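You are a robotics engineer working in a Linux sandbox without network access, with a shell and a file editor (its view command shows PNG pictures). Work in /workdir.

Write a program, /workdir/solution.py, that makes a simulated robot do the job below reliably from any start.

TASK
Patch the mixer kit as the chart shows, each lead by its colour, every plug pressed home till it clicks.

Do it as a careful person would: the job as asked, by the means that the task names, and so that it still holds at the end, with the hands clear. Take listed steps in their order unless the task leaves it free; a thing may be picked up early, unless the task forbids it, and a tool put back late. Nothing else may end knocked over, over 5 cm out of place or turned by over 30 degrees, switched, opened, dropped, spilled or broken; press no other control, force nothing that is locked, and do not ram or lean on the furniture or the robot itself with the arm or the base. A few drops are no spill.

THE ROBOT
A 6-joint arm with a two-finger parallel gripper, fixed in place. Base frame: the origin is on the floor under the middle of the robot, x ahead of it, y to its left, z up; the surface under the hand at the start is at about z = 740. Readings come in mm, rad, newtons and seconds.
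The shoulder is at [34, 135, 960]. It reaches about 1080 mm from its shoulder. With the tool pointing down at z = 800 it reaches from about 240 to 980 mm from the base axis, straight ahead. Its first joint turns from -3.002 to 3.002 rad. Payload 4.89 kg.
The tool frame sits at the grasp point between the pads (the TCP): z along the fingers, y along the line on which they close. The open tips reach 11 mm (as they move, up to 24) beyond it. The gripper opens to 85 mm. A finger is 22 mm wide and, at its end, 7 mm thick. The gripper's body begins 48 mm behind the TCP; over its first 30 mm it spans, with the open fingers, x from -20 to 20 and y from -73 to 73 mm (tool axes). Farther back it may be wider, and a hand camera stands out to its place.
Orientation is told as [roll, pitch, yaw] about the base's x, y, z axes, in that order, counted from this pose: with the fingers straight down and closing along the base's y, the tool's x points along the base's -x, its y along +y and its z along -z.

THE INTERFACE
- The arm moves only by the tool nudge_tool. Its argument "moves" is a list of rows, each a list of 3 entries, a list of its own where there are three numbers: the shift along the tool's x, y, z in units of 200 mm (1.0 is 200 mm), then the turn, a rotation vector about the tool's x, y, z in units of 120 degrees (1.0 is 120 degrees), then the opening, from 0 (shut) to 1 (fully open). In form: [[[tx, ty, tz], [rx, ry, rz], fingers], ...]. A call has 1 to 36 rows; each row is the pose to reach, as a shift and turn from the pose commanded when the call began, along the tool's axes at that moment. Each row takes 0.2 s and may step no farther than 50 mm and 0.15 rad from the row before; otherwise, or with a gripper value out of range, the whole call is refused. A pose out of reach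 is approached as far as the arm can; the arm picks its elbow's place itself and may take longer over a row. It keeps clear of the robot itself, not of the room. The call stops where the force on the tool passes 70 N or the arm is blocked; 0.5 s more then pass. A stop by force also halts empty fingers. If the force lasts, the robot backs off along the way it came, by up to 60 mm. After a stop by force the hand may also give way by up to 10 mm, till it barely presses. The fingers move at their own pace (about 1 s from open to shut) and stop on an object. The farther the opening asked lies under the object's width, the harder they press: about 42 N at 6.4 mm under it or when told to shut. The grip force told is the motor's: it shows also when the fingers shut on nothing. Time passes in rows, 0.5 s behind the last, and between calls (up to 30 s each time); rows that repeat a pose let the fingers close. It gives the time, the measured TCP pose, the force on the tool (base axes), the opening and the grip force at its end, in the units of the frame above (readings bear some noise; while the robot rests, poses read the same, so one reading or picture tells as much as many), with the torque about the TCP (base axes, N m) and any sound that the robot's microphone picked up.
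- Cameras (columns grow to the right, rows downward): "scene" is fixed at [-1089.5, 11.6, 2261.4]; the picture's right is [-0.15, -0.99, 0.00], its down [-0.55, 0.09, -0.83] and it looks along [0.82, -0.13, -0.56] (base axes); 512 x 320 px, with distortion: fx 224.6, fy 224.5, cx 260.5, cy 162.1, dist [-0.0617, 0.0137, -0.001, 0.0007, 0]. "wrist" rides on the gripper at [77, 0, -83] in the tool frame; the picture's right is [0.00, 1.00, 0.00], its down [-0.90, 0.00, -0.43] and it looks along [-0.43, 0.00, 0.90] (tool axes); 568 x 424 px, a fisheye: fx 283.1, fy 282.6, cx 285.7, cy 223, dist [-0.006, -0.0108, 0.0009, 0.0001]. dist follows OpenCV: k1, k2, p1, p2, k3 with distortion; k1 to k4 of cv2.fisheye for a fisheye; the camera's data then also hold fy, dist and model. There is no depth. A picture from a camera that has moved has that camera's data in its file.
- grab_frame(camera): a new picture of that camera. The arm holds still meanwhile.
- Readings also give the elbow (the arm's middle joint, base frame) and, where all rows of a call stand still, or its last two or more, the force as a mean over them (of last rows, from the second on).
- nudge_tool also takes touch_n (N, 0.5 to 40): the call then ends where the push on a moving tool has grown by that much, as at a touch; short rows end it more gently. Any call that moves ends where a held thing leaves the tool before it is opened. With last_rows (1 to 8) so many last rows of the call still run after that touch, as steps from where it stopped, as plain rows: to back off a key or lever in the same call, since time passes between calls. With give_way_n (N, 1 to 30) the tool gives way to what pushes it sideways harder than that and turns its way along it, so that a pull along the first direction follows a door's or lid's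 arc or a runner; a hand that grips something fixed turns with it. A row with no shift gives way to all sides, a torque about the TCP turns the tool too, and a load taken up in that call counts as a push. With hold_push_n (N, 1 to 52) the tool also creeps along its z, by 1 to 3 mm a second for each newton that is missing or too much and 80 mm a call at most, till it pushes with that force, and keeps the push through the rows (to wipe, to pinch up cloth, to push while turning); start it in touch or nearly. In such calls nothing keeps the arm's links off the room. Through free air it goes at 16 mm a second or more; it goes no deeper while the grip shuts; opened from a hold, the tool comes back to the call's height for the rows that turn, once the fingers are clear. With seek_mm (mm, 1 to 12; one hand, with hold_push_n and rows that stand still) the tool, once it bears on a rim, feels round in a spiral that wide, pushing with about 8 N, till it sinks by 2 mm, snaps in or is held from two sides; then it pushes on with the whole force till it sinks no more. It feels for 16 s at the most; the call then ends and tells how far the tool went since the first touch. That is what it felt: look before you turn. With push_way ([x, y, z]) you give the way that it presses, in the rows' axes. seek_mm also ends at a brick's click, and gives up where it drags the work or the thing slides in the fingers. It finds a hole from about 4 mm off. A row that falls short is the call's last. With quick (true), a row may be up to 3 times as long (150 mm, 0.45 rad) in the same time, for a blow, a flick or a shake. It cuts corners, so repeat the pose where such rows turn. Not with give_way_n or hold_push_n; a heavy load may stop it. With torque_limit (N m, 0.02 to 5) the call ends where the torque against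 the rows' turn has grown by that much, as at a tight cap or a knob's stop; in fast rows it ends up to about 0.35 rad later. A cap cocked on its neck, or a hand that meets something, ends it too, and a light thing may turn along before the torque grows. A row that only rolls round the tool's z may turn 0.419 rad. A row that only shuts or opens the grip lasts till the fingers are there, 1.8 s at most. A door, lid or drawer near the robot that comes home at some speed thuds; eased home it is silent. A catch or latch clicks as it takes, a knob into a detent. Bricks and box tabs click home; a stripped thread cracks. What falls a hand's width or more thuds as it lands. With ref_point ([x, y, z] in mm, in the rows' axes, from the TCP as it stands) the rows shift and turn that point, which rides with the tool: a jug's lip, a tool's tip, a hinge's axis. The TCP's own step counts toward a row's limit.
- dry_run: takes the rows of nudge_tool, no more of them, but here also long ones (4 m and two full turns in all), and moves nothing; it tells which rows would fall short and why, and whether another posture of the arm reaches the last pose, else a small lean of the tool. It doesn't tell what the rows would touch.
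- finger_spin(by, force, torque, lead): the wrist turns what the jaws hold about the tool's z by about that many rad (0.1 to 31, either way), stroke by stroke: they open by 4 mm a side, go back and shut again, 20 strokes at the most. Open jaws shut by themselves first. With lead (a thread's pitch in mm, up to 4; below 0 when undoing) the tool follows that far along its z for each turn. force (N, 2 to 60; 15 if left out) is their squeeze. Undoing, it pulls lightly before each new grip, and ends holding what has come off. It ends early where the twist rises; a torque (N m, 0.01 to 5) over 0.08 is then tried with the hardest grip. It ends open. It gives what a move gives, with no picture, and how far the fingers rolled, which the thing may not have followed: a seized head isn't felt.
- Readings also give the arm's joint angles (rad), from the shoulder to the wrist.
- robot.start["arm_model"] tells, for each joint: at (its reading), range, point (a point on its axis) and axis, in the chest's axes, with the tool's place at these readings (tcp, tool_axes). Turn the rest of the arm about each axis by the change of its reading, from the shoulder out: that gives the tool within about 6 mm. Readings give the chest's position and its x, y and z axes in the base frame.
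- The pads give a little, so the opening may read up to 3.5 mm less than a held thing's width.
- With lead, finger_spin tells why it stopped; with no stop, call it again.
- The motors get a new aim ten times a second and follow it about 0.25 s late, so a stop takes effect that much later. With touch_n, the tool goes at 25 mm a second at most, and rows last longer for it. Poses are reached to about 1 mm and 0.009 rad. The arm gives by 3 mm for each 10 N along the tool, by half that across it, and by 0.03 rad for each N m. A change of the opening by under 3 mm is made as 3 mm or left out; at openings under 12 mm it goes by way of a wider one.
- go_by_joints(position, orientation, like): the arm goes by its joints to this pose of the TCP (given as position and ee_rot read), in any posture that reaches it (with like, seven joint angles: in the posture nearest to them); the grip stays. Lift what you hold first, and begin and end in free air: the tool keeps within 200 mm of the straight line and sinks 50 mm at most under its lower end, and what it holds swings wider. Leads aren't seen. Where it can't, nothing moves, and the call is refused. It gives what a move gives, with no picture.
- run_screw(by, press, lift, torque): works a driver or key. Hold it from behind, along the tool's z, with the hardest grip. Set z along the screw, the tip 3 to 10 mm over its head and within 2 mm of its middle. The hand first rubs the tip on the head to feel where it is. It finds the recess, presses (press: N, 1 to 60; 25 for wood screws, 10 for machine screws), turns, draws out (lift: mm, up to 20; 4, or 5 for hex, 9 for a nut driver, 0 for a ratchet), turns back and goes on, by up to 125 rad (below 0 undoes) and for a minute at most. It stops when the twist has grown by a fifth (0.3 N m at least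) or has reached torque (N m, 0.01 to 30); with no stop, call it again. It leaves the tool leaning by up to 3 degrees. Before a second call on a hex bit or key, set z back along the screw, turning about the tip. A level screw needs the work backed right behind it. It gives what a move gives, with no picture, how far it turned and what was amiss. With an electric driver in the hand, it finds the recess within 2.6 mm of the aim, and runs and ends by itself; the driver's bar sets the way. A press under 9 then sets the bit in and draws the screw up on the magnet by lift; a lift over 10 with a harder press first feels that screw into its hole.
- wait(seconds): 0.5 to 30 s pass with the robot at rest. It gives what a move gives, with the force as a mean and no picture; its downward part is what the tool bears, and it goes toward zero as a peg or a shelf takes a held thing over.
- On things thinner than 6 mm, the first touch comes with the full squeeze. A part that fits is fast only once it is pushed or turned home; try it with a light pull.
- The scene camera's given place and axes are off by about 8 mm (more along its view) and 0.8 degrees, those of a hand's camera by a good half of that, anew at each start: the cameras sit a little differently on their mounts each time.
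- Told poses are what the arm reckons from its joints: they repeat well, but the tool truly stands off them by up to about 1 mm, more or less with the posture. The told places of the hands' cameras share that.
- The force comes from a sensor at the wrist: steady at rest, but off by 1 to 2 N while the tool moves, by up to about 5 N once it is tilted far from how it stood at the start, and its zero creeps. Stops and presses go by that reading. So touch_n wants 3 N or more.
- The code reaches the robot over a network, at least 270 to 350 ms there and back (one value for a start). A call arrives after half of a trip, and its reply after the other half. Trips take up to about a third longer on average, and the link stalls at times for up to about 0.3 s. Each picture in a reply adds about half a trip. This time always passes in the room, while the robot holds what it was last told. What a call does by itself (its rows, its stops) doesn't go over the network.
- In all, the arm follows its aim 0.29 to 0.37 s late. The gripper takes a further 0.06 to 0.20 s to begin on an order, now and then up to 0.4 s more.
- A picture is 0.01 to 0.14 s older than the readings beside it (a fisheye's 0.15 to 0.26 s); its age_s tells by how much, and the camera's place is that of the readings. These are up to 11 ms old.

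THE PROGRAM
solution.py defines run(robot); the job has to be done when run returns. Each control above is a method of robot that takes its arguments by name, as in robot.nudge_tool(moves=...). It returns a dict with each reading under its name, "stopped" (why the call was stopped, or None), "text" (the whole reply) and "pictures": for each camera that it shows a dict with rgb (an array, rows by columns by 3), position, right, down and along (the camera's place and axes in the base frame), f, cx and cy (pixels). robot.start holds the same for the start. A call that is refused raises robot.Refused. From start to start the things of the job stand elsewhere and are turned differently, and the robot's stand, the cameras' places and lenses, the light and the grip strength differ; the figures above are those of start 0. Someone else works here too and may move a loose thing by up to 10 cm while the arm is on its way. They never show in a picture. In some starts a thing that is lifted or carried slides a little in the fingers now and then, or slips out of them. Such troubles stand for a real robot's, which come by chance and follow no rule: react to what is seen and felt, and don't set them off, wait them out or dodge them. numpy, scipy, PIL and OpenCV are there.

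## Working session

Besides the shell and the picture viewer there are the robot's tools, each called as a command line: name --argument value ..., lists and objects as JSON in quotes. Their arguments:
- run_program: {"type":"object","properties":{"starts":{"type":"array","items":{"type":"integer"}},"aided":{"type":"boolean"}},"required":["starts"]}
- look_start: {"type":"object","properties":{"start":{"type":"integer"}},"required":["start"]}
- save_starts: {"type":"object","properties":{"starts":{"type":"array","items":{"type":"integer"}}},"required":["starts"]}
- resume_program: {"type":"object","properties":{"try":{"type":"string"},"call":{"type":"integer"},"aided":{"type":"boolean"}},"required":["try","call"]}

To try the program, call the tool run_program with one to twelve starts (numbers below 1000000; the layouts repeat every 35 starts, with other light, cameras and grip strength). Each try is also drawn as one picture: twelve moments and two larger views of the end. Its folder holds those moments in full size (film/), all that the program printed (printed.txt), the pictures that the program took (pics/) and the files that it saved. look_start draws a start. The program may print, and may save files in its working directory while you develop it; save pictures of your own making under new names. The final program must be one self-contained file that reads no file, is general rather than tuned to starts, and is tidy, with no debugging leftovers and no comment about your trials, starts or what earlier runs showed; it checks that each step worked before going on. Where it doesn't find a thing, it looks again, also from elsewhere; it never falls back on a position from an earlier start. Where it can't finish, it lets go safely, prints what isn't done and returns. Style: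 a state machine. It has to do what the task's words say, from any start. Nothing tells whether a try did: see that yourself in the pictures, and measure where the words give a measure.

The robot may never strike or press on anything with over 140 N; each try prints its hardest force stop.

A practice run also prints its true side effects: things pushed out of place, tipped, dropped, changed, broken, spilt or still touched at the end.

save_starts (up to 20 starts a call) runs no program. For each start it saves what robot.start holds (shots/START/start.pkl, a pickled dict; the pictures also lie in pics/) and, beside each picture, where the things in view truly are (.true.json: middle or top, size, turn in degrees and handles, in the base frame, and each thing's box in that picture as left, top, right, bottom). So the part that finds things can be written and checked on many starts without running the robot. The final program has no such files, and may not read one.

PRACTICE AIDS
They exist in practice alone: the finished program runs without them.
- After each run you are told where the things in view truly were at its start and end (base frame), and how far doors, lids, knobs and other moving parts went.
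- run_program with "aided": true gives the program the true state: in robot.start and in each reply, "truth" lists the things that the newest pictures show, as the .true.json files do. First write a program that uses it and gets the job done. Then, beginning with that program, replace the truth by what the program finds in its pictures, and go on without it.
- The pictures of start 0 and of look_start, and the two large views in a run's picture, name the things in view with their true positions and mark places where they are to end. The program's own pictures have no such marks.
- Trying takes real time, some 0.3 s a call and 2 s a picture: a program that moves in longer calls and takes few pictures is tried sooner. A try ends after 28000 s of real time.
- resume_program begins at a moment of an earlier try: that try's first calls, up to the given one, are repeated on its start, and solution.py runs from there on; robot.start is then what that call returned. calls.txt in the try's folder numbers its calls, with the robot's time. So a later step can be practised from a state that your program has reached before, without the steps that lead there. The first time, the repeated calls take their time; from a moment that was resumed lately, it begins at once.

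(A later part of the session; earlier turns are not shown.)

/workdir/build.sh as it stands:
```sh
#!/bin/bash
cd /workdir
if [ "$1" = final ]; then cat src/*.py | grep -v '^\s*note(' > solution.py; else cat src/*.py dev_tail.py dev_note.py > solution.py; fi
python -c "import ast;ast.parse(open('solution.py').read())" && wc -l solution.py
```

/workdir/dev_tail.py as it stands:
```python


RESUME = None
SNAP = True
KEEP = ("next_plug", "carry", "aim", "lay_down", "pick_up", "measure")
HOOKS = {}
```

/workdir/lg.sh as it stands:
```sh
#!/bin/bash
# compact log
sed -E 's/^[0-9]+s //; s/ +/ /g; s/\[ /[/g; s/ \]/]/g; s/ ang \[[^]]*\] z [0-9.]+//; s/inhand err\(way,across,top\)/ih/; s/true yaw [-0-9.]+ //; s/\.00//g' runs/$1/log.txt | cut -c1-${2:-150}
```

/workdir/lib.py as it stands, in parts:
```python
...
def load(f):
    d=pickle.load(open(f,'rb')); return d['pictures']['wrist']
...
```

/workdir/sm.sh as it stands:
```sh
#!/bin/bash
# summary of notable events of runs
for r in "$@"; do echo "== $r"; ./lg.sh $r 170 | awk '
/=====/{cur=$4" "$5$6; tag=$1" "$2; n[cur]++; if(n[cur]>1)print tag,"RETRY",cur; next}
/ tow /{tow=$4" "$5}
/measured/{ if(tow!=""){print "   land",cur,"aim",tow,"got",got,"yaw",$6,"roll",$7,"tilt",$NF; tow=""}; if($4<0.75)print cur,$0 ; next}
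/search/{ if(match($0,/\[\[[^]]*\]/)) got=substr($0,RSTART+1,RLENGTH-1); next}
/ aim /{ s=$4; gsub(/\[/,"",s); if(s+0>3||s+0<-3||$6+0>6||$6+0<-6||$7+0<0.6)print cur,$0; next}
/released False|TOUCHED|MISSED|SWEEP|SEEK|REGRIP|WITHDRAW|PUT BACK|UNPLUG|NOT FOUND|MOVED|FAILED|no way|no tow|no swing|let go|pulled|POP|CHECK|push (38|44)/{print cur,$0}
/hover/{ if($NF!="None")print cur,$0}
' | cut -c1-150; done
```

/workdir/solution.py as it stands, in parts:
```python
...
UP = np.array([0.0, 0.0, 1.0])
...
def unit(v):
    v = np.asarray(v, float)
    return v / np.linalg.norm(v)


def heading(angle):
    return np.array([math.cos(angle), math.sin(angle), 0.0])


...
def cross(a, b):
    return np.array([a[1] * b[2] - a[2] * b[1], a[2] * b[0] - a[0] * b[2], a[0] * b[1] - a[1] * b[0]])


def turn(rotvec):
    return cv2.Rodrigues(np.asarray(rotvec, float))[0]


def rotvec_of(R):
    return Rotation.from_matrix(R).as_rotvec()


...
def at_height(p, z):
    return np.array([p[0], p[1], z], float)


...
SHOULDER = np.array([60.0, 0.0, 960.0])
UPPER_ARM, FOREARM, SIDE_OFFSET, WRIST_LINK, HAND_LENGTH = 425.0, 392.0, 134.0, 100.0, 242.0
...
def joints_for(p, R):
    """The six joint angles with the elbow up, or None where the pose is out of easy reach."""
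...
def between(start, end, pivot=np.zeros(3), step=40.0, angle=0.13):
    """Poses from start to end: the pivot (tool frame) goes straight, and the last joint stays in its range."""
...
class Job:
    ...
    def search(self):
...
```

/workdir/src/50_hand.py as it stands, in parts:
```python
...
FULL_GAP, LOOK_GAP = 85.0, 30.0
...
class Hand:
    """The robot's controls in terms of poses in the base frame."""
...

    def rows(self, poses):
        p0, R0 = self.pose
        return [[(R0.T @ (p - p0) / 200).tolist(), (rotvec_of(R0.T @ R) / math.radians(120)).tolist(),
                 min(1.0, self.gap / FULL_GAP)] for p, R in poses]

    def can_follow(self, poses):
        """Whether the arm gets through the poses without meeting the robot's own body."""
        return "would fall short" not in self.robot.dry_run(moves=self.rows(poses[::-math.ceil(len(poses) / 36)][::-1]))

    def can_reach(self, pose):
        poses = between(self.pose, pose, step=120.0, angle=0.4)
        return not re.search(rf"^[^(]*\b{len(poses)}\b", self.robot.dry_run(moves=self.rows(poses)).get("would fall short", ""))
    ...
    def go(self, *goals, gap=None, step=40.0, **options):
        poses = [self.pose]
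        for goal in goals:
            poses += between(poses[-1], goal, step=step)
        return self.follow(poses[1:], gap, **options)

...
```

```bash
cd /workdir && ./sm.sh 025_start5 | sed -E 's/stopped in row.*/stopped/' | head -90
```

```text
== 025_start5
green NETWORK #17 c68 no way
green NETWORK #17 c75 no way
green NETWORK #17 c82 no way
green NETWORK #17 c89 no way
green NETWORK #17 c96 no way
green NETWORK #17 c103 no way
   land green NETWORK aim [426.3 -290.1 got [405. -102.] yaw -85.16 roll 89.03 tilt 88
black ENCODER #26 c146 MISSED 1
   land black PROGRAM aim [340.3 -290.1 got [317. -144.] yaw -94.59 roll -1.14 tilt 79
yellow CAMERAB #35 c197 no way
yellow CAMERAB #35 c202 no way
yellow CAMERAB #35 c207 no way
yellow CAMERAB #36 c216 no way
yellow CAMERAB #36 c222 no way
yellow CAMERAB #36 c227 no way
yellow CAMERAB #36 c233 no way
yellow CAMERAB #36 c240 no way
yellow CAMERAB #38 c270 no tow
yellow CAMERAB #38 c288 no way
yellow CAMERAB #38 c288 PUT BACK True
yellow CAMERAB #38 c292 let go 14 stopped
#39 c297 RETRY yellow CAMERAB
yellow CAMERAB #43 c339 no tow
yellow CAMERAB #43 c366 no way
yellow CAMERAB #43 c366 PUT BACK True
yellow CAMERAB #43 c369 let go 14 stopped
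#44 c374 RETRY yellow CAMERAB
yellow IN3 #52 c421 no way
yellow IN3 #52 c428 no way
yellow IN3 #52 c435 no way
yellow IN3 #52 c442 no way
yellow IN3 #52 c449 no way
yellow IN3 #52 c456 no way
   land yellow IN3 aim [80. -290. got [64. -105.] yaw -82.34 roll -0 tilt 63
red CAMERAA #60 c528 no tow
red CAMERAA #60 c555 no way
red CAMERAA #60 c555 PUT BACK True
red CAMERAA #60 c559 let go 14.40 stopped
#61 c564 RETRY red CAMERAA
red CAMERAA #65 c577 TOUCHED [0.3 0.1 1.] [-1.2 -2.1 0.9]
red CAMERAA #65 c619 no tow
red CAMERAA #65 c646 no way
red CAMERAA #65 c646 PUT BACK True
red CAMERAA #65 c649 let go 14 stopped
#66 c654 RETRY red CAMERAA
red CAMERAA #70 c671 let go 14 stopped
#71 c676 RETRY red CAMERAA
red CAMERAA #75 c690 let go 0 None
#76 c695 RETRY red CAMERAA
red CAMERAA #77 c705 no way
red CAMERAA #78 c715 no way
red CAMERAA #78 c722 no way
red CAMERAA #78 c729 no way
red CAMERAA #79 c739 no way
red CAMERAA #79 c739 TRAVEL FAILED None
#79 c739 RETRY red CAMERAA
red CAMERAA #83 c756 let go 14.40 stopped
#84 c761 RETRY red CAMERAA
red CAMERAA #88 c778 let go 14.40 stopped
#89 c783 RETRY red CAMERAA
red CAMERAA #93 c800 let go 14.40 stopped
blue CAMERAC #99 c830 MISSED 1
   land blue IN1 aim [160. -290. got [111. -212.] yaw -99.98 roll -0 tilt 86
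#107 c873 RETRY red CAMERAA
red CAMERAA #111 c890 PUT BACK True
red CAMERAA #111 c908 no way
red CAMERAA #111 c911 let go 14.40 stopped
#112 c916 RETRY red CAMERAA
red CAMERAA #114 c929 no way
red CAMERAA #114 c936 no way
   land red CAMERAA aim [160. -277.1 got [216. -189.] yaw 165.89 roll -0.01 tilt 90
red CAMERAA #117 c950 aim [-1.4 0.] 13.98 0.72 | ih [-1.8 -0.5 0.9] tilt 12
red CAMERAA #117 c952 SWEEP 1
red CAMERAA #118 c958 aim [-0.6 0.] 19.71 0.75 | ih [-1.5 -0.2 0.7] tilt 2
red CAMERAA #118 c960 MISSED 1
red CAMERAA #119 c964 aim [-1.1 0.1] 15.41 0.68 | ih [-1.5 -0.4 1.4] tilt 7
   land red CAMERAA aim [-94.3 -290.1 got [216. -189.] yaw 0.8 roll -5.] tilt one
red IN2 #123 c993 no way
red IN2 #124 c1001 no way
red IN2 #124 c1001 TRAVEL FAILED None
#124 c1001 RETRY red IN2
red IN2 #124 c1008 no way
red IN2 #126 c1021 no way
red IN2 #127 c1030 no way
red IN2 #127 c1030 TRAVEL FAILED None
#127 c1030 RETRY red IN2
red IN2 #127 c1037 no way
red IN2 #129 c1050 no way
red IN2 #130 c1060 no way
```

```bash
cd /workdir && grep DRY runs/025_start5/replies.txt | head -30 | cut -c1-260; echo; cat runs/025_start*/replies.txt | grep -A1 DRY | grep -o "(.*" | sed -E 's/[0-9.]+/N/g' | sort | uniq -c | sort -rn | head -20
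```

```text
62 DRY 8, 29, 30, 31, 32 (row 25: joint 6 at its end (1 is at the shoulder); short by 1.0 mm and 2.688 rad; another posture of the arm reaches the last pose)
63 DRY 15, 16, 17, 18, 19 (row 14: joint 6 at its end (1 is at the shoulder); short by 1.0 mm and 2.67 rad; another posture of the arm reaches the last pose)
64 DRY 15, 16, 17, 18, 19 (row 14: joint 6 at its end (1 is at the shoulder); short by 1.0 mm and 2.67 rad; another posture of the arm reaches the last pose)
65 DRY 5, 16, 17, 18, 19 (row 15: joint 6 at its end (1 is at the shoulder); short by 1.0 mm and 2.548 rad; another posture of the arm reaches the last pose)
66 DRY , 16, 17, 18, 19 (row 14: joint 6 at its end (1 is at the shoulder); short by 16.0 mm and 2.409 rad; another posture of the arm reaches the last pose)
67 DRY 2, 33, 34, 35, 36 (row 27: joint 6 at its end (1 is at the shoulder); short by 9.0 mm and 2.426 rad; another posture of the arm reaches the last pose)
68 DRY 0, 31, 32, 33, 34 (row 25: joint 6 at its end (1 is at the shoulder); short by 9.0 mm and 2.426 rad; another posture of the arm reaches the last pose)
69 DRY 2, 33, 34, 35, 36 (row 25: joint 6 at its end (1 is at the shoulder); short by 1.0 mm and 2.635 rad; another posture of the arm reaches the last pose)
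70 DRY 7, 18, 19, 20, 21 (row 14: joint 6 at its end (1 is at the shoulder); short by 2.0 mm and 2.618 rad; another posture of the arm reaches the last pose)
71 DRY 7, 18, 19, 20, 21 (row 14: joint 6 at its end (1 is at the shoulder); short by 2.0 mm and 2.618 rad; another posture of the arm reaches the last pose)
72 DRY 7, 18, 19, 20, 21 (row 15: joint 6 at its end (1 is at the shoulder); short by 2.0 mm and 2.496 rad; another posture of the arm reaches the last pose)
73 DRY , 19, 20, 21, 22 (row 15: joint 6 at its end (1 is at the shoulder); short by 11.0 mm and 2.269 rad; another posture of the arm reaches the last pose)
74 DRY , 18, 19, 20, 21 (row 15: joint 6 at its end (1 is at the shoulder); short by 11.0 mm and 2.164 rad; another posture of the arm reaches the last pose)
75 DRY , 17, 18, 19, 20 (row 14: joint 6 at its end (1 is at the shoulder); short by 11.0 mm and 2.164 rad; another posture of the arm reaches the last pose)
76 DRY 8, 29, 30, 31, 32 (row 26: joint 6 at its end (1 is at the shoulder); short by 1.0 mm and 2.548 rad; another posture of the arm reaches the last pose)
77 DRY 2, 33, 34, 35, 36 (row 29: joint 6 at its end (1 is at the shoulder); short by 1.0 mm and 2.548 rad; another posture of the arm reaches the last pose)
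78 DRY 1, 32, 33, 34, 35 (row 28: joint 6 at its end (1 is at the shoulder); short by 1.0 mm and 2.548 rad; another posture of the arm reaches the last pose)
79 DRY 5, 16, 17, 18, 19 (row 15: joint 6 at its end (1 is at the shoulder); short by 1.0 mm and 2.548 rad; another posture of the arm reaches the last pose)
80 DRY 2, 33, 34, 35, 36 (row 28: joint 6 at its end (1 is at the shoulder); short by 8.0 mm and 2.426 rad; another posture of the arm reaches the last pose)
81 DRY 2, 33, 34, 35, 36 (row 27: joint 6 at its end (1 is at the shoulder); short by 8.0 mm and 2.426 rad; another posture of the arm reaches the last pose)
82 DRY 0, 31, 32, 33, 34 (row 25: joint 6 at its end (1 is at the shoulder); short by 8.0 mm and 2.426 rad; another posture of the arm reaches the last pose)
83 DRY 2, 33, 34, 35, 36 (row 25: joint 6 at its end (1 is at the shoulder); short by 1.0 mm and 2.618 rad; another posture of the arm reaches the last pose)
84 DRY 7, 18, 19, 20, 21 (row 15: joint 6 at its end (1 is at the shoulder); short by 2.0 mm and 2.478 rad; another posture of the arm reaches the last pose)
85 DRY 6, 17, 18, 19, 20 (row 14: joint 6 at its end (1 is at the shoulder); short by 2.0 mm and 2.478 rad; another posture of the arm reaches the last pose)
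86 DRY 7, 18, 19, 20, 21 (row 15: joint 6 at its end (1 is at the shoulder); short by 2.0 mm and 2.478 rad; another posture of the arm reaches the last pose)
87 DRY , 18, 19, 20, 21 (row 15: joint 6 at its end (1 is at the shoulder); short by 10.0 mm and 2.147 rad; another posture of the arm reaches the last pose)
88 DRY , 18, 19, 20, 21 (row 15: joint 6 at its end (1 is at the shoulder); short by 10.0 mm and 2.147 rad; another posture of the arm reaches the last pose)
89 DRY , 17, 18, 19, 20 (row 14: joint 6 at its end (1 is at the shoulder); short by 10.0 mm and 2.147 rad; another posture of the arm reaches the last pose)
90 DRY 7, 28, 29, 30, 31 (row 25: joint 6 at its end (1 is at the shoulder); short by 2.0 mm and 2.653 rad; another posture of the arm reaches the last pose)
91 DRY 5, 16, 17, 18, 19 (row 15: joint 6 at its end (1 is at the shoulder); short by 1.0 mm and 2.531 rad; another posture of the arm reaches the last pose)

   3347 (row N: joint N at its end (N is at the shoulder); short by N mm and N rad; another posture of the arm reaches the last pose)
   1246 (row N: the arm would meet the robot's body; short by N mm and N rad; another posture of the arm reaches the last pose)
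      1 (row N: the arm would meet the robot's body; short by N mm and N rad)"]
```

```bash
cd /workdir && ./lg.sh 025_start5 170 | sed -n 1,70p
```

```text
#6 c16 kit [310.3 601.9 740. 5.5] 0.24 36 base [205.3 -645.3 -0.]
#8 c22 routes {'green': ['ROUTER', 'NETWORK'], 'black': ['ENCODER', 'PROGRAM'], 'yellow': ['CAMERA B', 'IN 3'], 'red': ['CAMERA A', 'IN 2'], 'blue': ['CAMERA C', 'IN 1']}
#8 c22 ===== green ROUTER
#9 c25 search [-170. 110.] [] []
#10 c28 search [500. 110.] [[386. -99.]] [0.56]
#12 c34 rolls [[0.86 -4] [0.84 -39] [0.85 41] [0.84 89]]
#12 c34 measured 0.86 2 161.25 -3.90 | err [-0.3 -0.8 0.8] tilt 90
#12 c34 litter 0 0.56
#12 c34 grasp 60 31 False False
#13 c39 gripped 14.80 32.90 | err [-0.5 -1. 0.5] tilt 90
#13 c41 tow [426.3 -290.1 6.5] 167.68 48
#13 c43 hover -90 15.20 [-1.1 -1.5 -0.5] None
#14 c45 aim [-0.2 -0.1] 1.09 0.82 | ih [0.2 0.3 0.2] tilt 1
#14 c45 mouth True [-0.2 -0. -0.]
#14 c47 enter 3.35 [0.4 -2.1 -1.6]
#14 c48 push 14 7.42 [0.5 -0.] [-0.1 -8.1 12.5] None
#14 c49 push 20 11.87 [0.2 0.2] [0.2 -8.1 16.3] snap
#15 c55 released True [-1.3 -2. -1.] None 231.96
#15 c55 ===== green NETWORK
#16 c58 search [421.9 -276.8] [[405. -102.]] [1.72]
#17 c68 no way
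#17 c75 no way
#17 c82 no way
#17 c89 no way
#17 c96 no way
#17 c103 no way
#18 c106 rolls [[0.87 1] [0.79 -63] [0.82 17] [0.92 89]]
#18 c106 measured 0.92 2 -85.16 89.03 | err [-0.4 0.8 0.2] tilt 88
#18 c106 litter 0 3.30
#18 c106 grasp 55 29 False False
#19 c111 gripped 12.80 32.60 | err [-0.4 -0.5 0.3] tilt 88
#19 c113 hover 180 13.20 [0.4 -0.3 0.] None
#20 c115 aim [0.2 0.1] -1.78 0.70 | ih [-0. -0.3 0.2] tilt 2
#20 c115 mouth True [0.2 -0.4 0.3]
#20 c117 enter 5.40 [0.8 -0.3 3.4]
#20 c118 push 14 12.31 [-0.2 -0.] [0.7 -2.4 10.] snap
#21 c124 released True [0.3 0.1 -0.8] None 234.46
#21 c124 ===== black ENCODER
#22 c127 search [441. 141.] [[448. 98.] [441. 141.]] [1.07 1.50]
#24 c133 rolls [[0.91 6] [0.88 -7] [0.85 7] [0.72 88]]
#24 c133 measured 0.91 2 -170.23 5.67 | err [-0.2 0. -0.6] tilt 90
#24 c133 litter 0 1.07
#24 c133 grasp 60 36 False False
#25 c138 gripped 20 33.10 | err [-0.4 0.3 0.] tilt 90
#25 c140 tow [340.3 -290.1 6.] 167.68 52
#25 c142 hover -90 20 [-1.1 -1.6 -0.6] None
#26 c144 aim [-0.1 -0.1] -0.34 0.82 | ih [1. -0.1 0.1] tilt 1
#26 c144 mouth True [-0.2 0.4 0.5]
#26 c146 enter -0.60 [0.5 -3.3 -0.7]
#26 c146 MISSED 1
#27 c150 aim [-0.1 -0.1] 0 0.74 | ih [1.1 0.8 -0.1] tilt 2
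#27 c150 mouth True [-0. -1.9 1.6]
#27 c152 enter 2.11 [0.2 -1.6 -0.3]
#27 c153 push 14 4.52 [-0. 0.1] [-0.3 -3.8 11.4] None
#27 c154 push 20 5.74 [0. 0.1] [-0.3 -4.5 18.6] None
#27 c155 push 26 9.70 [0.2 0.3] [-0.1 -4.6 22.7] snap
#28 c161 released True [-1. -1.8 -1.3] None 231.06
#28 c161 ===== black PROGRAM
#29 c164 search [335.9 -276.8] [[317. -144.]] [24.49]
#31 c170 rolls [[0.94 -1] [0.90 -9] [0.92 4] [0.59 91]]
#31 c170 measured 0.94 2 -94.59 -1.14 | err [-0.1 -0.3 -0.6] tilt 79
#31 c170 litter 0 1.86
#31 c170 grasp 55 36 False False
#32 c175 gripped 20 33.10 | err [-0.1 -0.3 -0.6] tilt 79
#32 c177 hover -90 20 [-1.2 -2.2 -1.] None
#33 c179 aim [-0.6 0.1] 0.74 0.82 | ih [0.1 0.2 0.6] tilt 1
#33 c179 mouth False [0. 0. 0.]
#33 c181 enter 1.57 [0.5 -1.3 -1.]
#33 c182 push 14 3.15 [0.4 0.3] [-0.2 -5.3 13.7] None
#33 c183 push 20 8.47 [0.3 0.3] [-0.3 -5.6 16.1] snap
```

```bash
cd /workdir && awk '$1>=240 && $1<=292' runs/025_start5/replies.txt | cut -c1-200 | sed -E 's/; another posture.*//' | awk 'NR%3==1'; ./lg.sh 025_start5 170 | grep -n "c2[0-9][0-9] " | head -30
```

```text
240 DRY , 29, 30, 31, 32 (row 26: joint 6 at its end (1 is at the shoulder); short by 16.0 mm and 2.723 rad
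247 nudge_tool 4 [-20.9  -0.9  12.7] {'touch_n': 4} | [300.3, 793.2, 765.7] [-0.8, -1.4, -1.0] 26.0 None None []
250 DRY rt: row 9, 10, 11 (row 9: joint 6 at its end (1 is at the shoulder); short by 12.0 mm and 1.309 rad
253 DRY ort: row 9, 10, 11 (row 9: joint 6 at its end (1 is at the shoulder); short by 8.0 mm and 0.977 rad
256 DRY  short: row 9, 10 (row 9: joint 6 at its end (1 is at the shoulder); short by 14.0 mm and 1.309 rad
259 DRY  fall short: row 9 (row 9: joint 6 at its end (1 is at the shoulder); short by 6.0 mm and 0.646 rad
262 DRY  66.0 mm and 0.297 rad; no clear posture reaches the last pose from here; it does with the tool turned by [0.035, 0.262, 0.0] rad about the base axes)
266 DRY  fall short: row 8, 9, 32 (row 8: the arm would meet the robot's body; short by 21.0 mm and 0.0 rad
269 DRY  fall short: row 8, 9, 32 (row 8: the arm would meet the robot's body; short by 17.0 mm and 0.0 rad
272 DRY ow 27, 28, 29, 30 (row 27: joint 6 at its end (1 is at the shoulder); short by 4.0 mm and 1.379 rad
275 DRY ow 27, 28, 29, 30 (row 27: joint 6 at its end (1 is at the shoulder); short by 3.0 mm and 1.379 rad
278 DRY 7, 28, 29, 30, 31 (row 27: joint 6 at its end (1 is at the shoulder); short by 4.0 mm and 1.379 rad
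281 DRY 7, 28, 29, 30, 31 (row 27: joint 6 at its end (1 is at the shoulder); short by 3.0 mm and 1.379 rad
284 DRY t: row 27, 28, 29 (row 27: joint 6 at its end (1 is at the shoulder); short by 4.0 mm and 1.379 rad
287 DRY t: row 27, 28, 29 (row 27: joint 6 at its end (1 is at the shoulder); short by 3.0 mm and 1.379 rad
291 nudge_tool 18 [-126.8   90.8  366. ] {} | [225.6, 445.9, 784.5] [-0.7, -1.2, -0.5] 14.0 None None []
75:#35 c202 no way
76:#35 c207 no way
77:#36 c216 no way
78:#36 c222 no way
79:#36 c227 no way
80:#36 c233 no way
81:#36 c240 no way
82:#37 c243 rolls [[1.02 0]]
83:#37 c243 measured 1.02 2 10.41 0 | err [-0.5 0.6 0.9] tilt 90
84:#37 c243 litter 0 1.53
85:#37 c243 grasp 55 26 False False
86:#38 c248 gripped 14 32.60 | err [-0.5 0.1 1.8] tilt 90
87:#38 c270 no tow
88:#38 c288 no way
89:#38 c288 hover 180 14 [-0.8 -1.6 -0.8] None
90:#38 c288 PUT BACK True
91:#38 c292 let go 14 stopped in row 5: the force on the tool changed by as much as was asked; the commanded pose now lies on the row's line, as far along as the tool got
92:#39 c297 laid
93:#39 c297 ===== yellow CAMERA B
```

View /workdir/runs/025_start5/film.png

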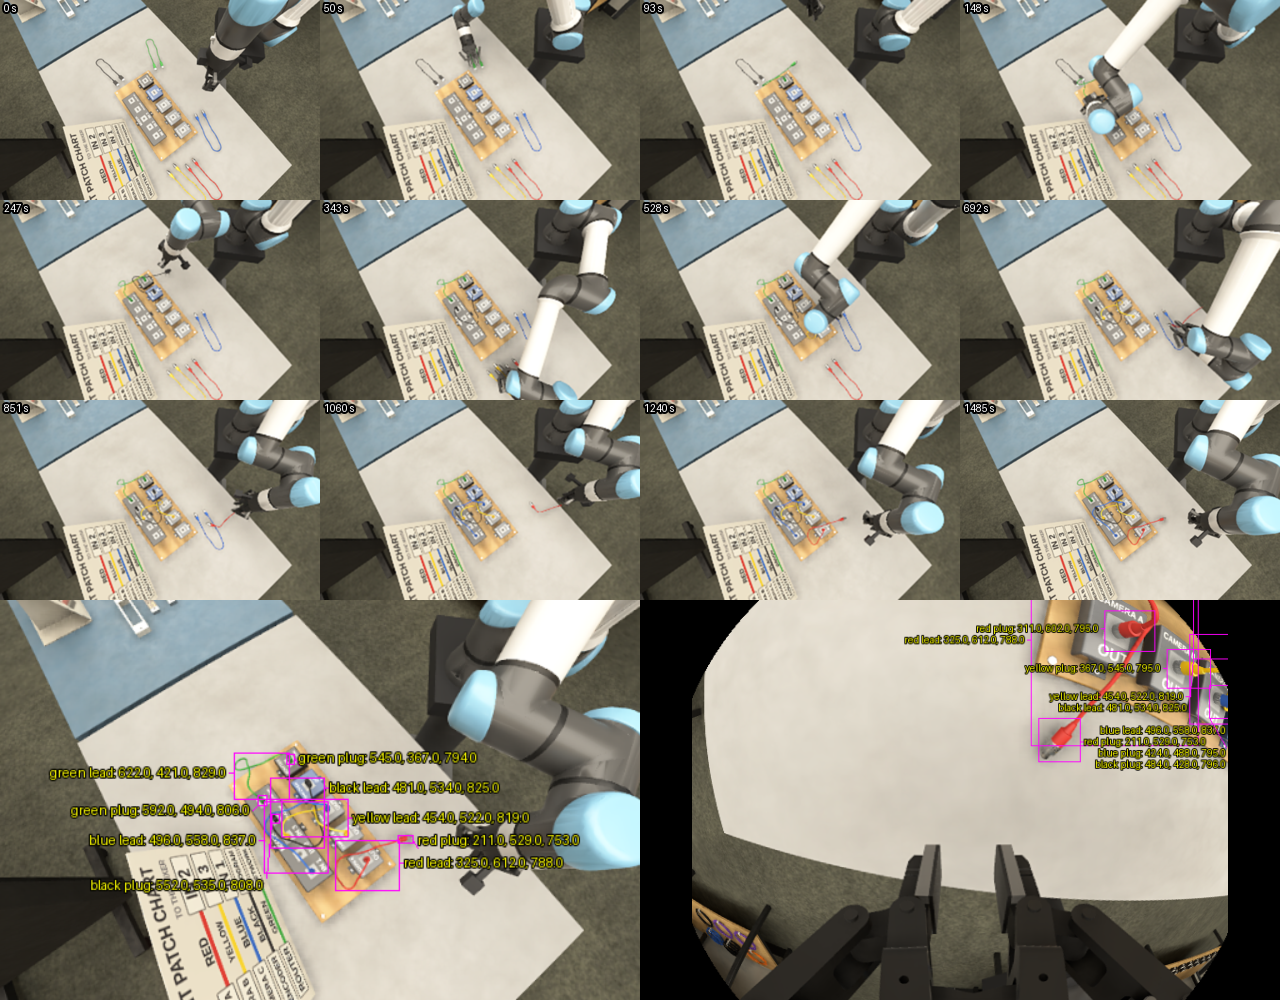

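```bash
cd /workdir && python - <<'EOF'
import re
p='src/50_hand.py'; s=open(p).read()
old=s[s.index("    def rows(self, poses):"):s.index("    def can_follow")]
new='''    def rows(self, poses):
        """The poses as rows from the present one; the turns run on past half a turn instead of flipping round."""
        (p0, R0), rows, last = self.pose, [], np.zeros(3)
        for p, R in poses:
            short = rotvec_of(R0.T @ R)
            long = short * (1 - 2 * math.pi / max(np.linalg.norm(short), 0.5))
            last = min(short, long, key=lambda rotvec: np.linalg.norm(rotvec - last))
            rows.append([(R0.T @ (p - p0) / 200).tolist(), (last / math.radians(120)).tolist(), min(1.0, self.gap / FULL_GAP)])
        return rows

'''
open(p,'w').write(s.replace(old,new))
EOF
cat > dev_probe_body.py <<'EOF'

import pickle
def run(robot):
    hand = Hand(robot); rng = np.random.default_rng(1); out = []
    # does nudge_tool take a turn of over half a turn?
    p, R = hand.pose
    hand.go((p, R @ turn(UP * -2.2)))
    try:
        ok = hand.go((p, R @ turn(UP * 2.2))); print("long turn", ok, hand.reply["joint angles"])
    except robot.Refused as e:
        print("refused", e)
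    hand.go((p, R))
    while len(out) < 450:
        r, b = rng.uniform(300, 900), rng.uniform(-0.6, 1.5)
        pos = at_height(r * heading(b), rng.uniform(760, 1280))
        tilt, az = rng.uniform(0, 1.15), rng.uniform(-np.pi, np.pi)
        z = -math.cos(tilt) * UP + math.sin(tilt) * heading(az)
        x = unit(heading(az) * math.cos(tilt) + math.sin(tilt) * UP)
        Rg = np.column_stack([x, cross(z, x), z])
        if joints_for(pos, Rg) is None: continue
        poses = between(hand.pose, (pos, Rg), step=25, angle=0.1)
        if len(poses) > 36 or any(joints_for(*q) is None for q in poses): continue
        d = robot.dry_run(moves=hand.rows(poses))
        out.append((poses, d.get("would fall short")))
    pickle.dump(out, open("probe.pkl", "wb"))
    print(sum(o[1] is not None for o in out), robot.start["chest position"], robot.start["arm_model"])
EOF
cat src/*.py | grep -v '^\s*note(' > solution.py; cat dev_probe_body.py >> solution.py; python -c "import ast;ast.parse(open('solution.py').read())"
```

```text
(no output)
```

run_program --starts '[5,6]' --aided true

```text
start 5: the program ran to its end; ended at 177 s after 453 calls; force stops 0; side effects: none; picture: runs/026_start5/film.png
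truly, at the start (base frame, mm): red lead middle [153.0, 842.0, 743.0]; red plug middle [226.0, 749.0, 747.0], turned -131.0 degrees; red plug middle [255.0, 782.0, 747.0], turned -131.0 degrees; yellow lead middle [234.0, 872.0, 743.0]; yellow plug middle [316.0, 786.0, 747.0], turned -125.0 degrees; yellow plug middle [342.0, 822.0, 747.0], turned -125.0 degrees; blue lead middle [159.0, 608.0, 743.0]; blue plug middle [203.0, 498.0, 747.0], turned -148.0 degrees; blue plug middle [240.0, 522.0, 747.0], turned -148.0 degrees; black lead middle [806.0, 305.0, 743.0]; black plug middle [698.0, 354.0, 746.0], turned 55.0 degrees; black plug middle [723.0, 390.0, 746.0], turned 55.0 degrees; green lead middle [548.0, 138.0, 743.0]; green plug middle [475.0, 235.0, 746.0], turned 26.0 degrees; green plug middle [514.0, 254.0, 746.0], turned 26.0 degrees
truly, at the end (base frame, mm): red lead middle [153.0, 842.0, 743.0]; red plug middle [226.0, 749.0, 747.0], turned -131.0 degrees; red plug middle [255.0, 782.0, 747.0], turned -131.0 degrees; yellow lead middle [234.0, 872.0, 743.0]; yellow plug middle [316.0, 786.0, 747.0], turned -125.0 degrees; yellow plug middle [342.0, 822.0, 747.0], turned -125.0 degrees; blue lead middle [159.0, 608.0, 743.0]; blue plug middle [203.0, 498.0, 747.0], turned -148.0 degrees; blue plug middle [240.0, 522.0, 747.0], turned -148.0 degrees; black lead middle [806.0, 305.0, 743.0]; black plug middle [698.0, 354.0, 746.0], turned 55.0 degrees; black plug middle [723.0, 390.0, 746.0], turned 55.0 degrees; green lead middle [548.0, 138.0, 743.0]; green plug middle [475.0, 235.0, 746.0], turned 26.0 degrees; green plug middle [514.0, 254.0, 746.0], turned 26.0 degrees
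long turn True [0.803, -0.045, 0.0, 1.906, 1.864, 1.574, 3.007]
13 [0.1, 0.1, 960.0] {'at': [0.80146, -0.04485, 0.0, 1.90468, 1.86052, 1.56992, 0.80146], 'range': [[-2.96706, 2.96706], [-1.65806, 1.95477], [0.0, 0.0], [0.03491, 2.86234], [-1.15192, 4.76475], [-2.96706, 2.96706], [-3.05433, 3.05433]], 'point': [[60.0, 0.0, 0.0], [-39.1, 96.0, 0.0], [-39.1, 96.0, 0.0], [41.7, -8.8, 424.6], [303.1, 261.1, 312.8], [211.9, 349.5, 312.8], [281.4, 421.4, 212.9]], 'axis': [[0.0, 0.0, 1.0], [-0.7184, 0.6957, 0.0], [0.0, 0.0, 0.0], [-0.7184, 0.6957, 0.0], [0.7184, -0.6957, 0.0], [-0.6957, -0.7184, -0.0006], [-0.0001, 0.001, -1.0]], 'slides': [False, False, False, False, False, False, False], 'tcp': [281.4, 421.5, 70.8], 'tool_axes': [[-1.0, -0.0001, 0.0001], [-0.0001, 1.0, 0.001], [-0.0001, 0.001, -1.0]]}

start 6: the program ran to its end; ended at 179 s after 453 calls; force stops 0; side effects: none; picture: runs/026_start6/film.png
truly, at the start (base frame, mm): red lead middle [219.0, 726.0, 743.0]; red plug middle [290.0, 631.0, 747.0], turned -132.0 degrees; red plug middle [320.0, 663.0, 747.0], turned -133.0 degrees; yellow lead middle [285.0, 782.0, 743.0]; yellow plug middle [389.0, 724.0, 747.0], turned -109.0 degrees; yellow plug middle [403.0, 766.0, 747.0], turned -109.0 degrees; blue lead middle [112.0, 603.0, 743.0]; blue plug middle [202.0, 526.0, 747.0], turned -120.0 degrees; blue plug middle [224.0, 564.0, 747.0], turned -120.0 degrees; black lead middle [842.0, 172.0, 743.0]; black plug middle [735.0, 222.0, 746.0], turned 54.0 degrees; black plug middle [760.0, 258.0, 746.0], turned 54.0 degrees; green lead middle [740.0, 32.0, 743.0]; green plug middle [685.0, 139.0, 746.0], turned 17.0 degrees; green plug middle [727.0, 151.0, 746.0], turned 17.0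 degrees
truly, at the end (base frame, mm): red lead middle [219.0, 726.0, 743.0]; red plug middle [290.0, 631.0, 747.0], turned -132.0 degrees; red plug middle [320.0, 663.0, 747.0], turned -133.0 degrees; yellow lead middle [285.0, 782.0, 743.0]; yellow plug middle [389.0, 724.0, 747.0], turned -109.0 degrees; yellow plug middle [403.0, 766.0, 747.0], turned -109.0 degrees; blue lead middle [112.0, 603.0, 743.0]; blue plug middle [202.0, 526.0, 747.0], turned -120.0 degrees; blue plug middle [224.0, 564.0, 747.0], turned -120.0 degrees; black lead middle [842.0, 172.0, 743.0]; black plug middle [735.0, 222.0, 746.0], turned 54.0 degrees; black plug middle [760.0, 258.0, 746.0], turned 54.0 degrees; green lead middle [740.0, 32.0, 743.0]; green plug middle [685.0, 139.0, 746.0], turned 17.0 degrees; green plug middle [727.0, 151.0, 746.0], turned 17.0 degrees
long turn True [0.672, -0.229, 0.0, 2.084, 1.855, 1.569, 2.871]
15 [0.0, 0.0, 960.0] {'at': [0.67352, -0.22742, 0.0, 2.08357, 1.85476, 1.5701, 0.67282], 'range': [[-2.96706, 2.96706], [-1.65806, 1.95477], [0.0, 0.0], [0.03491, 2.86234], [-1.15192, 4.76475], [-2.96706, 2.96706], [-3.05433, 3.05433]], 'point': [[60.0, 0.0, 0.0], [-26.1, 107.9, 0.0], [-26.1, 107.9, 0.0], [-19.3, -54.3, 414.1], [274.7, 180.3, 303.7], [195.5, 279.6, 303.7], [273.5, 341.9, 203.6]], 'axis': [[0.0, 0.0, 1.0], [-0.6238, 0.7816, 0.0], [0.0, 0.0, 0.0], [-0.6238, 0.7816, 0.0], [0.6238, -0.7816, 0.0], [-0.7816, -0.6238, 0.0014], [-0.0015, -0.0004, -1.0]], 'slides': [False, False, False, False, False, False, False], 'tcp': [273.3, 341.9, 61.5], 'tool_axes': [[-1.0, -0.0007, 0.0015], [-0.0007, 1.0, -0.0004], [-0.0015, -0.0004, -1.0]]}
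```

```bash
cd /workdir && ./build.sh >/dev/null && cat > t_body.py <<'EOF'
import pickle, re, numpy as np
exec(open('solution.py').read())
np.set_printoptions(precision=2)
def elbow(q):
    return SHOULDER + UPPER_ARM*(math.cos(q[1])*UP + math.sin(q[1])*heading(q[0])) + 134*heading(q[0]+math.pi/2)
good=[]
for s in (5,6):
    for poses, txt in pickle.load(open(f'runs/026_start{s}/probe.pkl','rb')):
        if txt is None:
            good += [joints_for(*p) for p in poses]; continue
        k = int(re.search(r"row (\d+)", txt).group(1))
        q = joints_for(*poses[k-1]); good += [joints_for(*p) for p in poses[:k-1]]
        print(s, k, len(poses), poses[k-1][0].round(), q, elbow(q).round(), txt[txt.index('('):][:75])
good=np.array(good)
print(len(good)); 
for a in np.arange(-0.8,1.6,0.2):
    m=(good[:,0]>a)&(good[:,0]<a+0.2)
    if m.any(): print(round(a,1), m.sum(), good[m,1].min().round(2))
EOF
python t_body.py
```

```text
5 18 32 [ 195.  367. 1131.] [ 1.2  -0.29  1.98  1.81  2.13 -0.5 ] [-109.  -66. 1367.] (row 18: the arm would meet the robot's body; short by 10.0 mm and 0.122 ra
5 15 35 [ 183.  387. 1035.] [ 1.11 -0.29  2.2   2.15  1.87 -0.35] [-113.  -48. 1368.] (row 15: the arm would meet the robot's body; short by 4.0 mm and 0.052 rad
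5 7 10 [ 139.  365. 1068.] [ 0.97 -0.29  1.99  1.61  1.55  0.47] [-119.  -25. 1367.] (row 7: the arm would meet the robot's body; short by 7.0 mm and 0.017 rad;
5 28 28 [432. 396. 960.] [ 0.98  0.41  1.99  2.41  2.71 -1.58] [  45.  216. 1349.] (row 28: the arm would meet the robot's body; short by 6.0 mm and 0.105 rad
5 26 27 [ 378. -198. 1156.] [-0.37 -0.35  2.23  2.24  2.58 -1.94] [ -26.  177. 1360.] (row 26: the arm would meet the robot's body; short by 20.0 mm and 0.052 ra
5 11 20 [ 223.  375. 1055.] [ 0.79 -0.31  2.09  1.91  1.51  1.84] [-128.    1. 1364.] (row 11: the arm would meet the robot's body; short by 3.0 mm and 0.035 rad
5 10 12 [  85.  381. 1161.] [ 0.66 -0.35  1.88  1.08  0.89  0.84] [-138.   16. 1359.] (row 10: the arm would meet the robot's body; short by 5.0 mm and 0.017 rad
5 11 18 [ 140.  462. 1031.] [ 0.83 -0.31  2.37  2.48  1.06  1.78] [-127.   -6. 1365.] (row 11: the arm would meet the robot's body; short by 14.0 mm and 0.105 ra
5 28 28 [ 491.  369. 1194.] [ 0.85  0.15  1.67  2.01  2.66 -1.79] [   0.  135. 1380.] (row 28: the arm would meet the robot's body; short by 11.0 mm and 0.122 ra
5 9 12 [ 174.  419. 1101.] [ 0.72 -0.34  2.04  1.77  1.11  1.47] [-135.    8. 1361.] (row 9: the arm would meet the robot's body; short by 8.0 mm and 0.052 rad;
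5 11 14 [ 213.  314. 1083.] [ 0.77 -0.32  1.97  1.53  1.64 -0.26] [-129.    2. 1363.] (row 11: the arm would meet the robot's body; short by 7.0 mm and 0.052 rad
5 11 11 [  53.  418. 1180.] [ 1.03 -0.28  1.74  1.39  1.21  1.38] [-116.  -33. 1368.] (row 11: the arm would meet the robot's body; short by 11.0 mm and 0.017 ra
5 8 10 [  90.  377. 1040.] [ 1.07 -0.3   2.08  1.72  1.48  1.04] [-118.  -46. 1366.] (row 8: the arm would meet the robot's body; short by 25.0 mm and 0.017 rad
6 6 32 [ 246.  339. 1056.] [ 0.82 -0.32  2.1   1.88  1.73  0.25] [-129.   -6. 1363.] (row 6: the arm would meet the robot's body; short by 10.0 mm and 0.14 rad;
6 5 35 [ 242.  342. 1024.] [ 0.78 -0.32  2.17  1.96  1.64  0.29] [-128.    3. 1364.] (row 5: the arm would meet the robot's body; short by 3.0 mm and 0.052 rad;
6 4 9 [ 186.  341. 1049.] [ 0.83 -0.32  2.06  1.68  1.56  0.52] [-129.   -9. 1363.] (row 4: the arm would meet the robot's body; short by 24.0 mm and 0.087 rad
6 28 28 [432. 396. 960.] [ 0.98  0.41  1.99  2.41  2.71 -1.58] [  45.  216. 1349.] (row 28: the arm would meet the robot's body; short by 7.0 mm and 0.105 rad
6 23 24 [ 378. -199. 1155.] [-0.37 -0.35  2.23  2.24  2.58 -1.93] [ -27.  177. 1360.] (row 23: the arm would meet the robot's body; short by 14.0 mm and 0.035 ra
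6 4 13 [ 205.  357. 1087.] [ 0.8  -0.3   1.96  1.63  1.53  0.85] [-124.    2. 1366.] (row 4: the arm would meet the robot's body; short by 6.0 mm and 0.0 rad; a
6 7 20 [ 239.  340. 1040.] [ 0.7  -0.35  2.14  1.87  1.53  1.37] [-136.   10. 1360.] (row 7: the arm would meet the robot's body; short by 6.0 mm and 0.105 rad;
6 9 12 [ 103.  365. 1146.] [ 0.63 -0.37  1.91  1.13  0.97  0.81] [-144.   18. 1356.] (row 9: the arm would meet the robot's body; short by 19.0 mm and 0.07 rad;
6 5 18 [ 212.  382. 1024.] [ 0.7  -0.35  2.23  2.02  1.31  1.09] [-137.   10. 1360.] (row 5: the arm would meet the robot's body; short by 11.0 mm and 0.07 rad;
6 28 28 [ 491.  369. 1194.] [ 0.85  0.15  1.67  2.01  2.66 -1.79] [   0.  135. 1380.] (row 28: the arm would meet the robot's body; short by 12.0 mm and 0.122 ra
6 6 12 [ 206.  380. 1072.] [ 0.67 -0.34  2.07  1.75  1.26  1.17] [-136.   16. 1360.] (row 6: the arm would meet the robot's body; short by 4.0 mm and 0.017 rad;
6 8 14 [ 228.  309. 1065.] [ 0.72 -0.33  2.03  1.61  1.63 -0.03] [-132.    9. 1362.] (row 8: the arm would meet the robot's body; short by 8.0 mm and 0.087 rad;
6 6 12 [ 163.  380. 1100.] [ 0.84 -0.29  1.92  1.56  1.4   1.02] [-122.   -3. 1367.] (row 6: the arm would meet the robot's body; short by 9.0 mm and 0.017 rad;
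6 8 9 [ 183.  322. 1177.] [ 0.65 -0.35  1.74  1.2   1.37  0.78] [-137.   18. 1359.] (row 8: the arm would meet the robot's body; short by 6.0 mm and 0.017 rad;
6 4 10 [ 181.  351. 1029.] [ 0.84 -0.31  2.11  1.77  1.53  0.83] [-127.   -8. 1365.] (row 4: the arm would meet the robot's body; short by 19.0 mm and 0.017 rad
19300
-0.8 529 -0.65
-0.6 935 -0.68
-0.4 1188 -0.68
-0.2 1335 -0.66
-0.0 1734 -0.6
0.2 2226 -0.55
0.4 2990 -0.51
0.6 4249 -0.37
0.8 2477 -0.3
1.0 966 -0.29
1.2 328 -0.21
1.4 65 -0.13
1.6 4 0.1
```

View /workdir/start0/pics/000_scene.png

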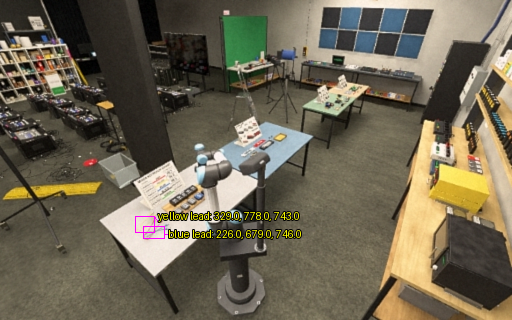

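```bash
cd /workdir && cat t_plan.py; cat dv.py | head -40; for r in runs/02[025]_start*; do grep -h " kit " $r/log.txt | sed -E 's/ +/ /g' | cut -d' ' -f4-; done; ./sm.sh 025_start6 025_start7 | sed -E 's/stopped in row.*/stopped/' | grep -v -E "no way|no tow|PUT BACK True|let go 14|RETRY" | head -60
```

```text
from dv import *
import time
# offline check of tow / swing feasibility on the surveyed kits
class FakeHand:
    def __init__(s): s.gap=0; s.width=15; s.mount=np.zeros(6)
    def follow(s,poses,*a,**k): s.pose=poses[-1]; s.n=len(poses); return True
LOG=[]
def note(*a,**k): LOG.append(a)
import dv; dv.note=note
for st in STARTS:
    V,D=survey(st); kit,mount,miss,S=calib(V)
    class R: start={'finger_gap':85}
    j=Job(R); j.kit=kit; j.room=Room(kit); j.hand=FakeHand()
    lc=locate_chart(V['ch'],kit); j.room.chart=lc[0]
    j.routes={"red": ["CAMERA A", "IN 2"], "yellow": ["CAMERA B", "IN 3"], "blue": ["CAMERA C", "IN 1"],"green": ["ROUTER", "NETWORK"], "black": ["ENCODER", "PROGRAM"]}
    out=[]
    for c in ORDER:
        j.colour=c; j.socket=j.routes[c][0]
        right=c in('green','black')
        p=Plug(c,kit.world([480 if right else -130,30,7]),[kit.pose[3]+(2.0 if right else 0),0,0])
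        g=Grasp(p,math.radians(55)); j.grasp=g; j.hand.pose=g.pose
        j.side=plugging_side(j.room,g,j.socket)[1]; j.mouth=kit.socket(j.socket)
        LOG.clear(); t=time.time(); j.tow(g.over(j.mouth,j.side,28)); t=time.time()-t
        l=LOG[0]
        j.room.seat(j.socket,c); j.socket=j.routes[c][1]
        if l[0]!='tow': out.append(f'{c}:NOTOW'); j.room.seat(j.socket,c); continue
        d=l[1]-kit.local(kit.socket(j.routes[c][0])); b=bearing(d)
        p=Plug(c,kit.world(l[1]),[kit.pose[3]+b,0,0]); g=plan_plugging(j.room,p,[],j.socket)[1]; j.grasp=g; j.hand.pose=g.pose
        side=plugging_side(j.room,g,j.socket)[1]; LOG.clear(); j.swing(g.over(kit.socket(j.socket),side,28))
        out.append(f'{c[:3]}:{math.degrees(b):.0f}/{l[2]:.0f} n{l[3]} {t:.1f}s tilt{math.degrees(g.tilt):.0f} {[x[0] for x in LOG] or ""} n{j.hand.n}')
        j.room.seat(j.socket,c)
    print(st,kit.local([0,0,740])[:2].round(),' | '.join(out))
import pickle,glob,re,sys
for f in sorted(glob.glob('/workdir/src/*.py')): exec(compile(open(f).read(),f,'exec'))
np.set_printoptions(precision=2,suppress=True,linewidth=160)
STARTS=[0,1,2,3,4,8,11,15,18,20,30,31]
def survey(s):
    D=dict(pickle.load(open(f'/workdir/runs/009_start{s}/survey.pkl','rb')))
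    return {k:view_of(r) for k,r in D.items()},D
def calib(V):
    kit=recognise_kit(V['o2'])
    if kit is None: return None
    mount=np.zeros(6); vs=[V[k] for k in ('o2','c1','c2','c3','c4')]
    for reach in (12.,3.):
        S=sight_sockets(vs,kit,reach); kit,mount,miss=fit_kit(S,kit,mount)
        for v in V.values(): v.remount(mount)
    return kit,mount,miss,S
class _U(pickle.Unpickler):
    def persistent_load(s,i): return None if i=="ROBOT" else globals()[i]
def job(pat): return _U(open(sorted(glob.glob('/workdir/runs/'+pat))[0],'rb')).load()[1]
def replies(run): return pickle.load(open(f'/workdir/runs/{run}/views.pkl','rb'))
def zoom(view,box,sc,pts=(),col=(0,255,0)):
    x0,y0,x1,y1=box
    im=cv2.resize(view.rgb[y0:y1,x0:x1,::-1],None,fx=sc,fy=sc,interpolation=cv2.INTER_CUBIC)
    for q in (view.project(np.array(pts)) if len(pts) else []):
        cv2.circle(im,(int(round((q[0]-x0+.5)*sc-.5)),int(round((q[1]-y0+.5)*sc-.5))),1,col,-1)
    return im
def note(*a,**k): pass

def view_of(r):
    pic=r['pictures']['wrist']
    if 'hand' in r: return View(pic,tool_pose(r['hand']),r['hand']['finger_gap'],r['mount'])
    if 'ee_rot' in r: return View(pic,tool_pose(r),r['finger_gap'])
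    R=nearest_rotation(np.column_stack([pic['right'],pic['down'],pic['along']]))@LENS_AXES.T
    return View(pic,(np.array(pic['position'])-R@LENS_PLACE,R),30.)
kit [416.2 495.7 739.3 5.5] 0.25 36 base [ 56.8 -644.8 0.7]
kit [544.9 105.3 740.5 4.7] 0.32 36 base [ 102.8 -545.4 -0.5]
kit [381.1 531.4 740.1 5.5] 0.27 36 base [ 108.9 -644.8 -0.1]
kit [274.9 565.9 740.9 5.5] 0.44 37 base [ 205.3 -594.7 -0.9]
kit [381.1 602.6 739.8 5.5] 0.14 36 base [ 159.1 -695. 0.2]
kit [380.8 601.2 740.1 5.5] 0.19 37 base [ 153.7 -694.9 -0.1]
kit [275. 565. 741. 5.5] 0.21 37 base [ 202.1 -595. -1. ]
kit [310.3 601.9 740. 5.5] 0.24 36 base [ 205.3 -645.3 -0. ]
kit [345.4 495.5 740.7 5.5] 0.19 36 base [ 105. -594.8 -0.7]
kit [382.3 461.7 741.1 5.5] 0.20 36 base [ 60.3 -596.4 -1.1]
== 025_start6
green ROUTER #14 c47 MISSED 1
   land green NETWORK aim [426.3 -290.1 got [449. -258.] yaw -81.67 roll 1.49 tilt 90
   land black PROGRAM aim [340.3 -290.1 got [314. -135.] yaw -101.79 roll -2.50 tilt 74
yellow CAMERAB #73 c1026 let go 13.90 stopped
red IN2 #98 c1393 TRAVEL FAILED None
red IN2 #101 c1421 TRAVEL FAILED None
red IN2 #104 c1449 TRAVEL FAILED None
red IN2 #104 c1449 UNPLUG CAMERA A
red IN2 #104 c1453 UNPLUG BLOCKED None
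red IN2 #107 c1482 TRAVEL FAILED None
red IN2 #110 c1510 TRAVEL FAILED None
red IN2 #113 c1538 TRAVEL FAILED None
red IN2 #113 c1538 UNPLUG CAMERA A
red IN2 #113 c1542 UNPLUG BLOCKED None
   land blue IN1 aim [160. -290. got [156. -148.] yaw -78.01 roll -0.01 tilt 89
blue IN1 #123 c1595 TOUCHED [0.2 0.1 0.8] [-0.4 -0.4 -0.1]
yellow CAMERAB #129 c1723 let go 13.90 stopped
yellow CAMERAB #134 c1840 let go 13.90 stopped
yellow CAMERAB #139 c1957 let go 13.90 stopped
yellow CAMERAB #149 c2191 let go 13.90 stopped
yellow CAMERAB #154 c2308 let go 13.90 stopped
yellow CAMERAB #159 c2425 let go 13.90 stopped
yellow CAMERAB #164 c2542 let go 13.90 stopped
red IN2 #165 c2547 UNPLUG CAMERA A
red IN2 #165 c2552 pulled 14.40 [-1. 0.9 0.] None pop
   land red IN2 aim [212.1 -252.8 got [178. -148.] yaw -61.18 roll 0.01 tilt 88
red IN2 #172 c2593 TOUCHED [0.4 0.1 7.9] [-1.9 -1.5 5.2]
red IN2 #172 c2593 let go 30.70 stopped
red IN2 #177 c2622 let go 13.90 stopped
red IN2 #183 c2645 aim [-0.4 0.] -0.34 0.51 | ih [0.4 -0.3 -0.8] tilt 0
== 025_start7
   land green NETWORK aim [426.3 -290.1 got [373. -101.] yaw -84.85 roll 91.01 tilt 83
green NETWORK #20 c89 let go 13.10 stopped
black ENCODER #31 c139 let go 20 stopped
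   land black PROGRAM aim [340.3 -290.1 got [386. -124.] yaw -79.53 roll -11.08 tilt 88
black PROGRAM #43 c210 let go 20 stopped
red IN2 #101 c1127 MISSED 1
blue CAMERAC #108 c1168 aim [0. 0.1] 7.16 0.80 | ih [1. -0.4 -0.2] tilt 7
   land blue IN1 aim [65.7 -290.1 got [81. -180.] yaw -89.38 roll 0 tilt 75
blue IN1 #114 c1195 aim [0.1 0.1] 8.25 0.77 | ih [1.5 0.2 -0.7] tilt 0
blue IN1 #114 c1197 WITHDRAW 14.40 [-0.3 -1.7 -0.8]
blue IN1 #114 c1197 PUT BACK False
blue IN1 #117 c1209 UNPLUG CAMERA C
blue IN1 #117 c1214 pulled 14.40 [-0.3 0.7 0.5] None pop
blue IN1 #118 c1220 aim [-0.3 0.1] 9.68 0.80 | ih [-0.1 0.2 0.1] tilt 2
blue IN1 #118 c1222 WITHDRAW 14.40 [-0.5 1.1 0.1]
   land blue CAMERAC aim [160. -290. got [144. -217.] yaw -17.29 roll -0.01 tilt 90
   land blue IN1 aim [65.7 -290.1 got [103. -131.] yaw -91.51 roll 0 tilt 90
blue IN1 #129 c1368 no swing
blue IN1 #129 c1371 let go 3.20 stopped
blue IN1 #135 c1395 aim [0.2 0.] 9.68 0.77 | ih [1.4 -0. -0.4] tilt 3
blue IN1 #135 c1397 MISSED 1
yellow CAMERAB #141 c1464 TOUCHED [-1.4 -1.1 2.5] [-0.9 -1.3 0.7]
```

```bash
cd /workdir && cat >> t_body.py <<'EOF'
print("q4 by q5")
for a in np.arange(-3,3,0.3):
    m=(good[:,5]>a)&(good[:,5]<a+0.3)
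    if m.any(): print(round(a,1), m.sum(), good[m,4].min().round(2), np.sort(good[m,4])[-3:].round(2))
EOF
python t_body.py | sed -n '/q4 by/,$p'; for s in 5 6; do grep -B0 "robot's body" runs/025_start$s/replies.txt | wc -l; done; ./lg.sh 025_start5 150 | grep -A12 "c993 no way" | head -20
```

```text
q4 by q5
-3.0 60 1.57 [2.23 2.27 2.27]
-2.7 183 1.57 [2.27 2.27 2.27]
-2.4 253 1.57 [2.56 2.61 2.61]
-2.1 376 1.57 [2.56 2.58 2.59]
-1.8 493 1.57 [2.58 2.62 2.62]
-1.5 651 1.57 [2.63 2.67 2.67]
-1.2 881 1.57 [2.61 2.64 2.64]
-0.9 1108 1.57 [2.5  2.51 2.52]
-0.6 1352 1.57 [2.29 2.32 2.32]
-0.3 1870 1.35 [2.18 2.18 2.2 ]
-0.0 2266 0.94 [2.01 2.01 2.02]
0.3 3010 0.8 [1.91 1.92 1.93]
0.6 2807 0.64 [1.68 1.69 1.73]
0.9 1497 0.54 [1.66 1.68 1.69]
1.2 882 0.69 [1.69 1.7  1.7 ]
1.5 613 0.65 [1.66 1.66 1.66]
1.8 416 0.55 [1.63 1.64 1.65]
2.1 315 0.58 [1.61 1.61 1.61]
2.4 178 0.78 [1.57 1.57 1.58]
2.7 83 0.93 [1.54 1.54 1.55]
60
680
#123 c993 no way
#124 c996 rolls [[1.02 0]]
#124 c996 measured 1.02 2 -108.28 0.02 | err [-0.7 -0.7 0.9] tilt 68
#124 c996 litter 0 1.45
#124 c996 grasp 60 30 False False
#124 c1001 no way
#124 c1001 TRAVEL FAILED None
#124 c1001 ===== red IN 2
#124 c1008 no way
#125 c1011 search [-17.1 -122.6] [[-22. -123.]] [29.67]
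#126 c1021 no way
#127 c1024 rolls [[1.02 0]]
#127 c1024 measured 1.02 2 -108.19 0.01 | err [-0.5 -1. 0.7] tilt 68
```

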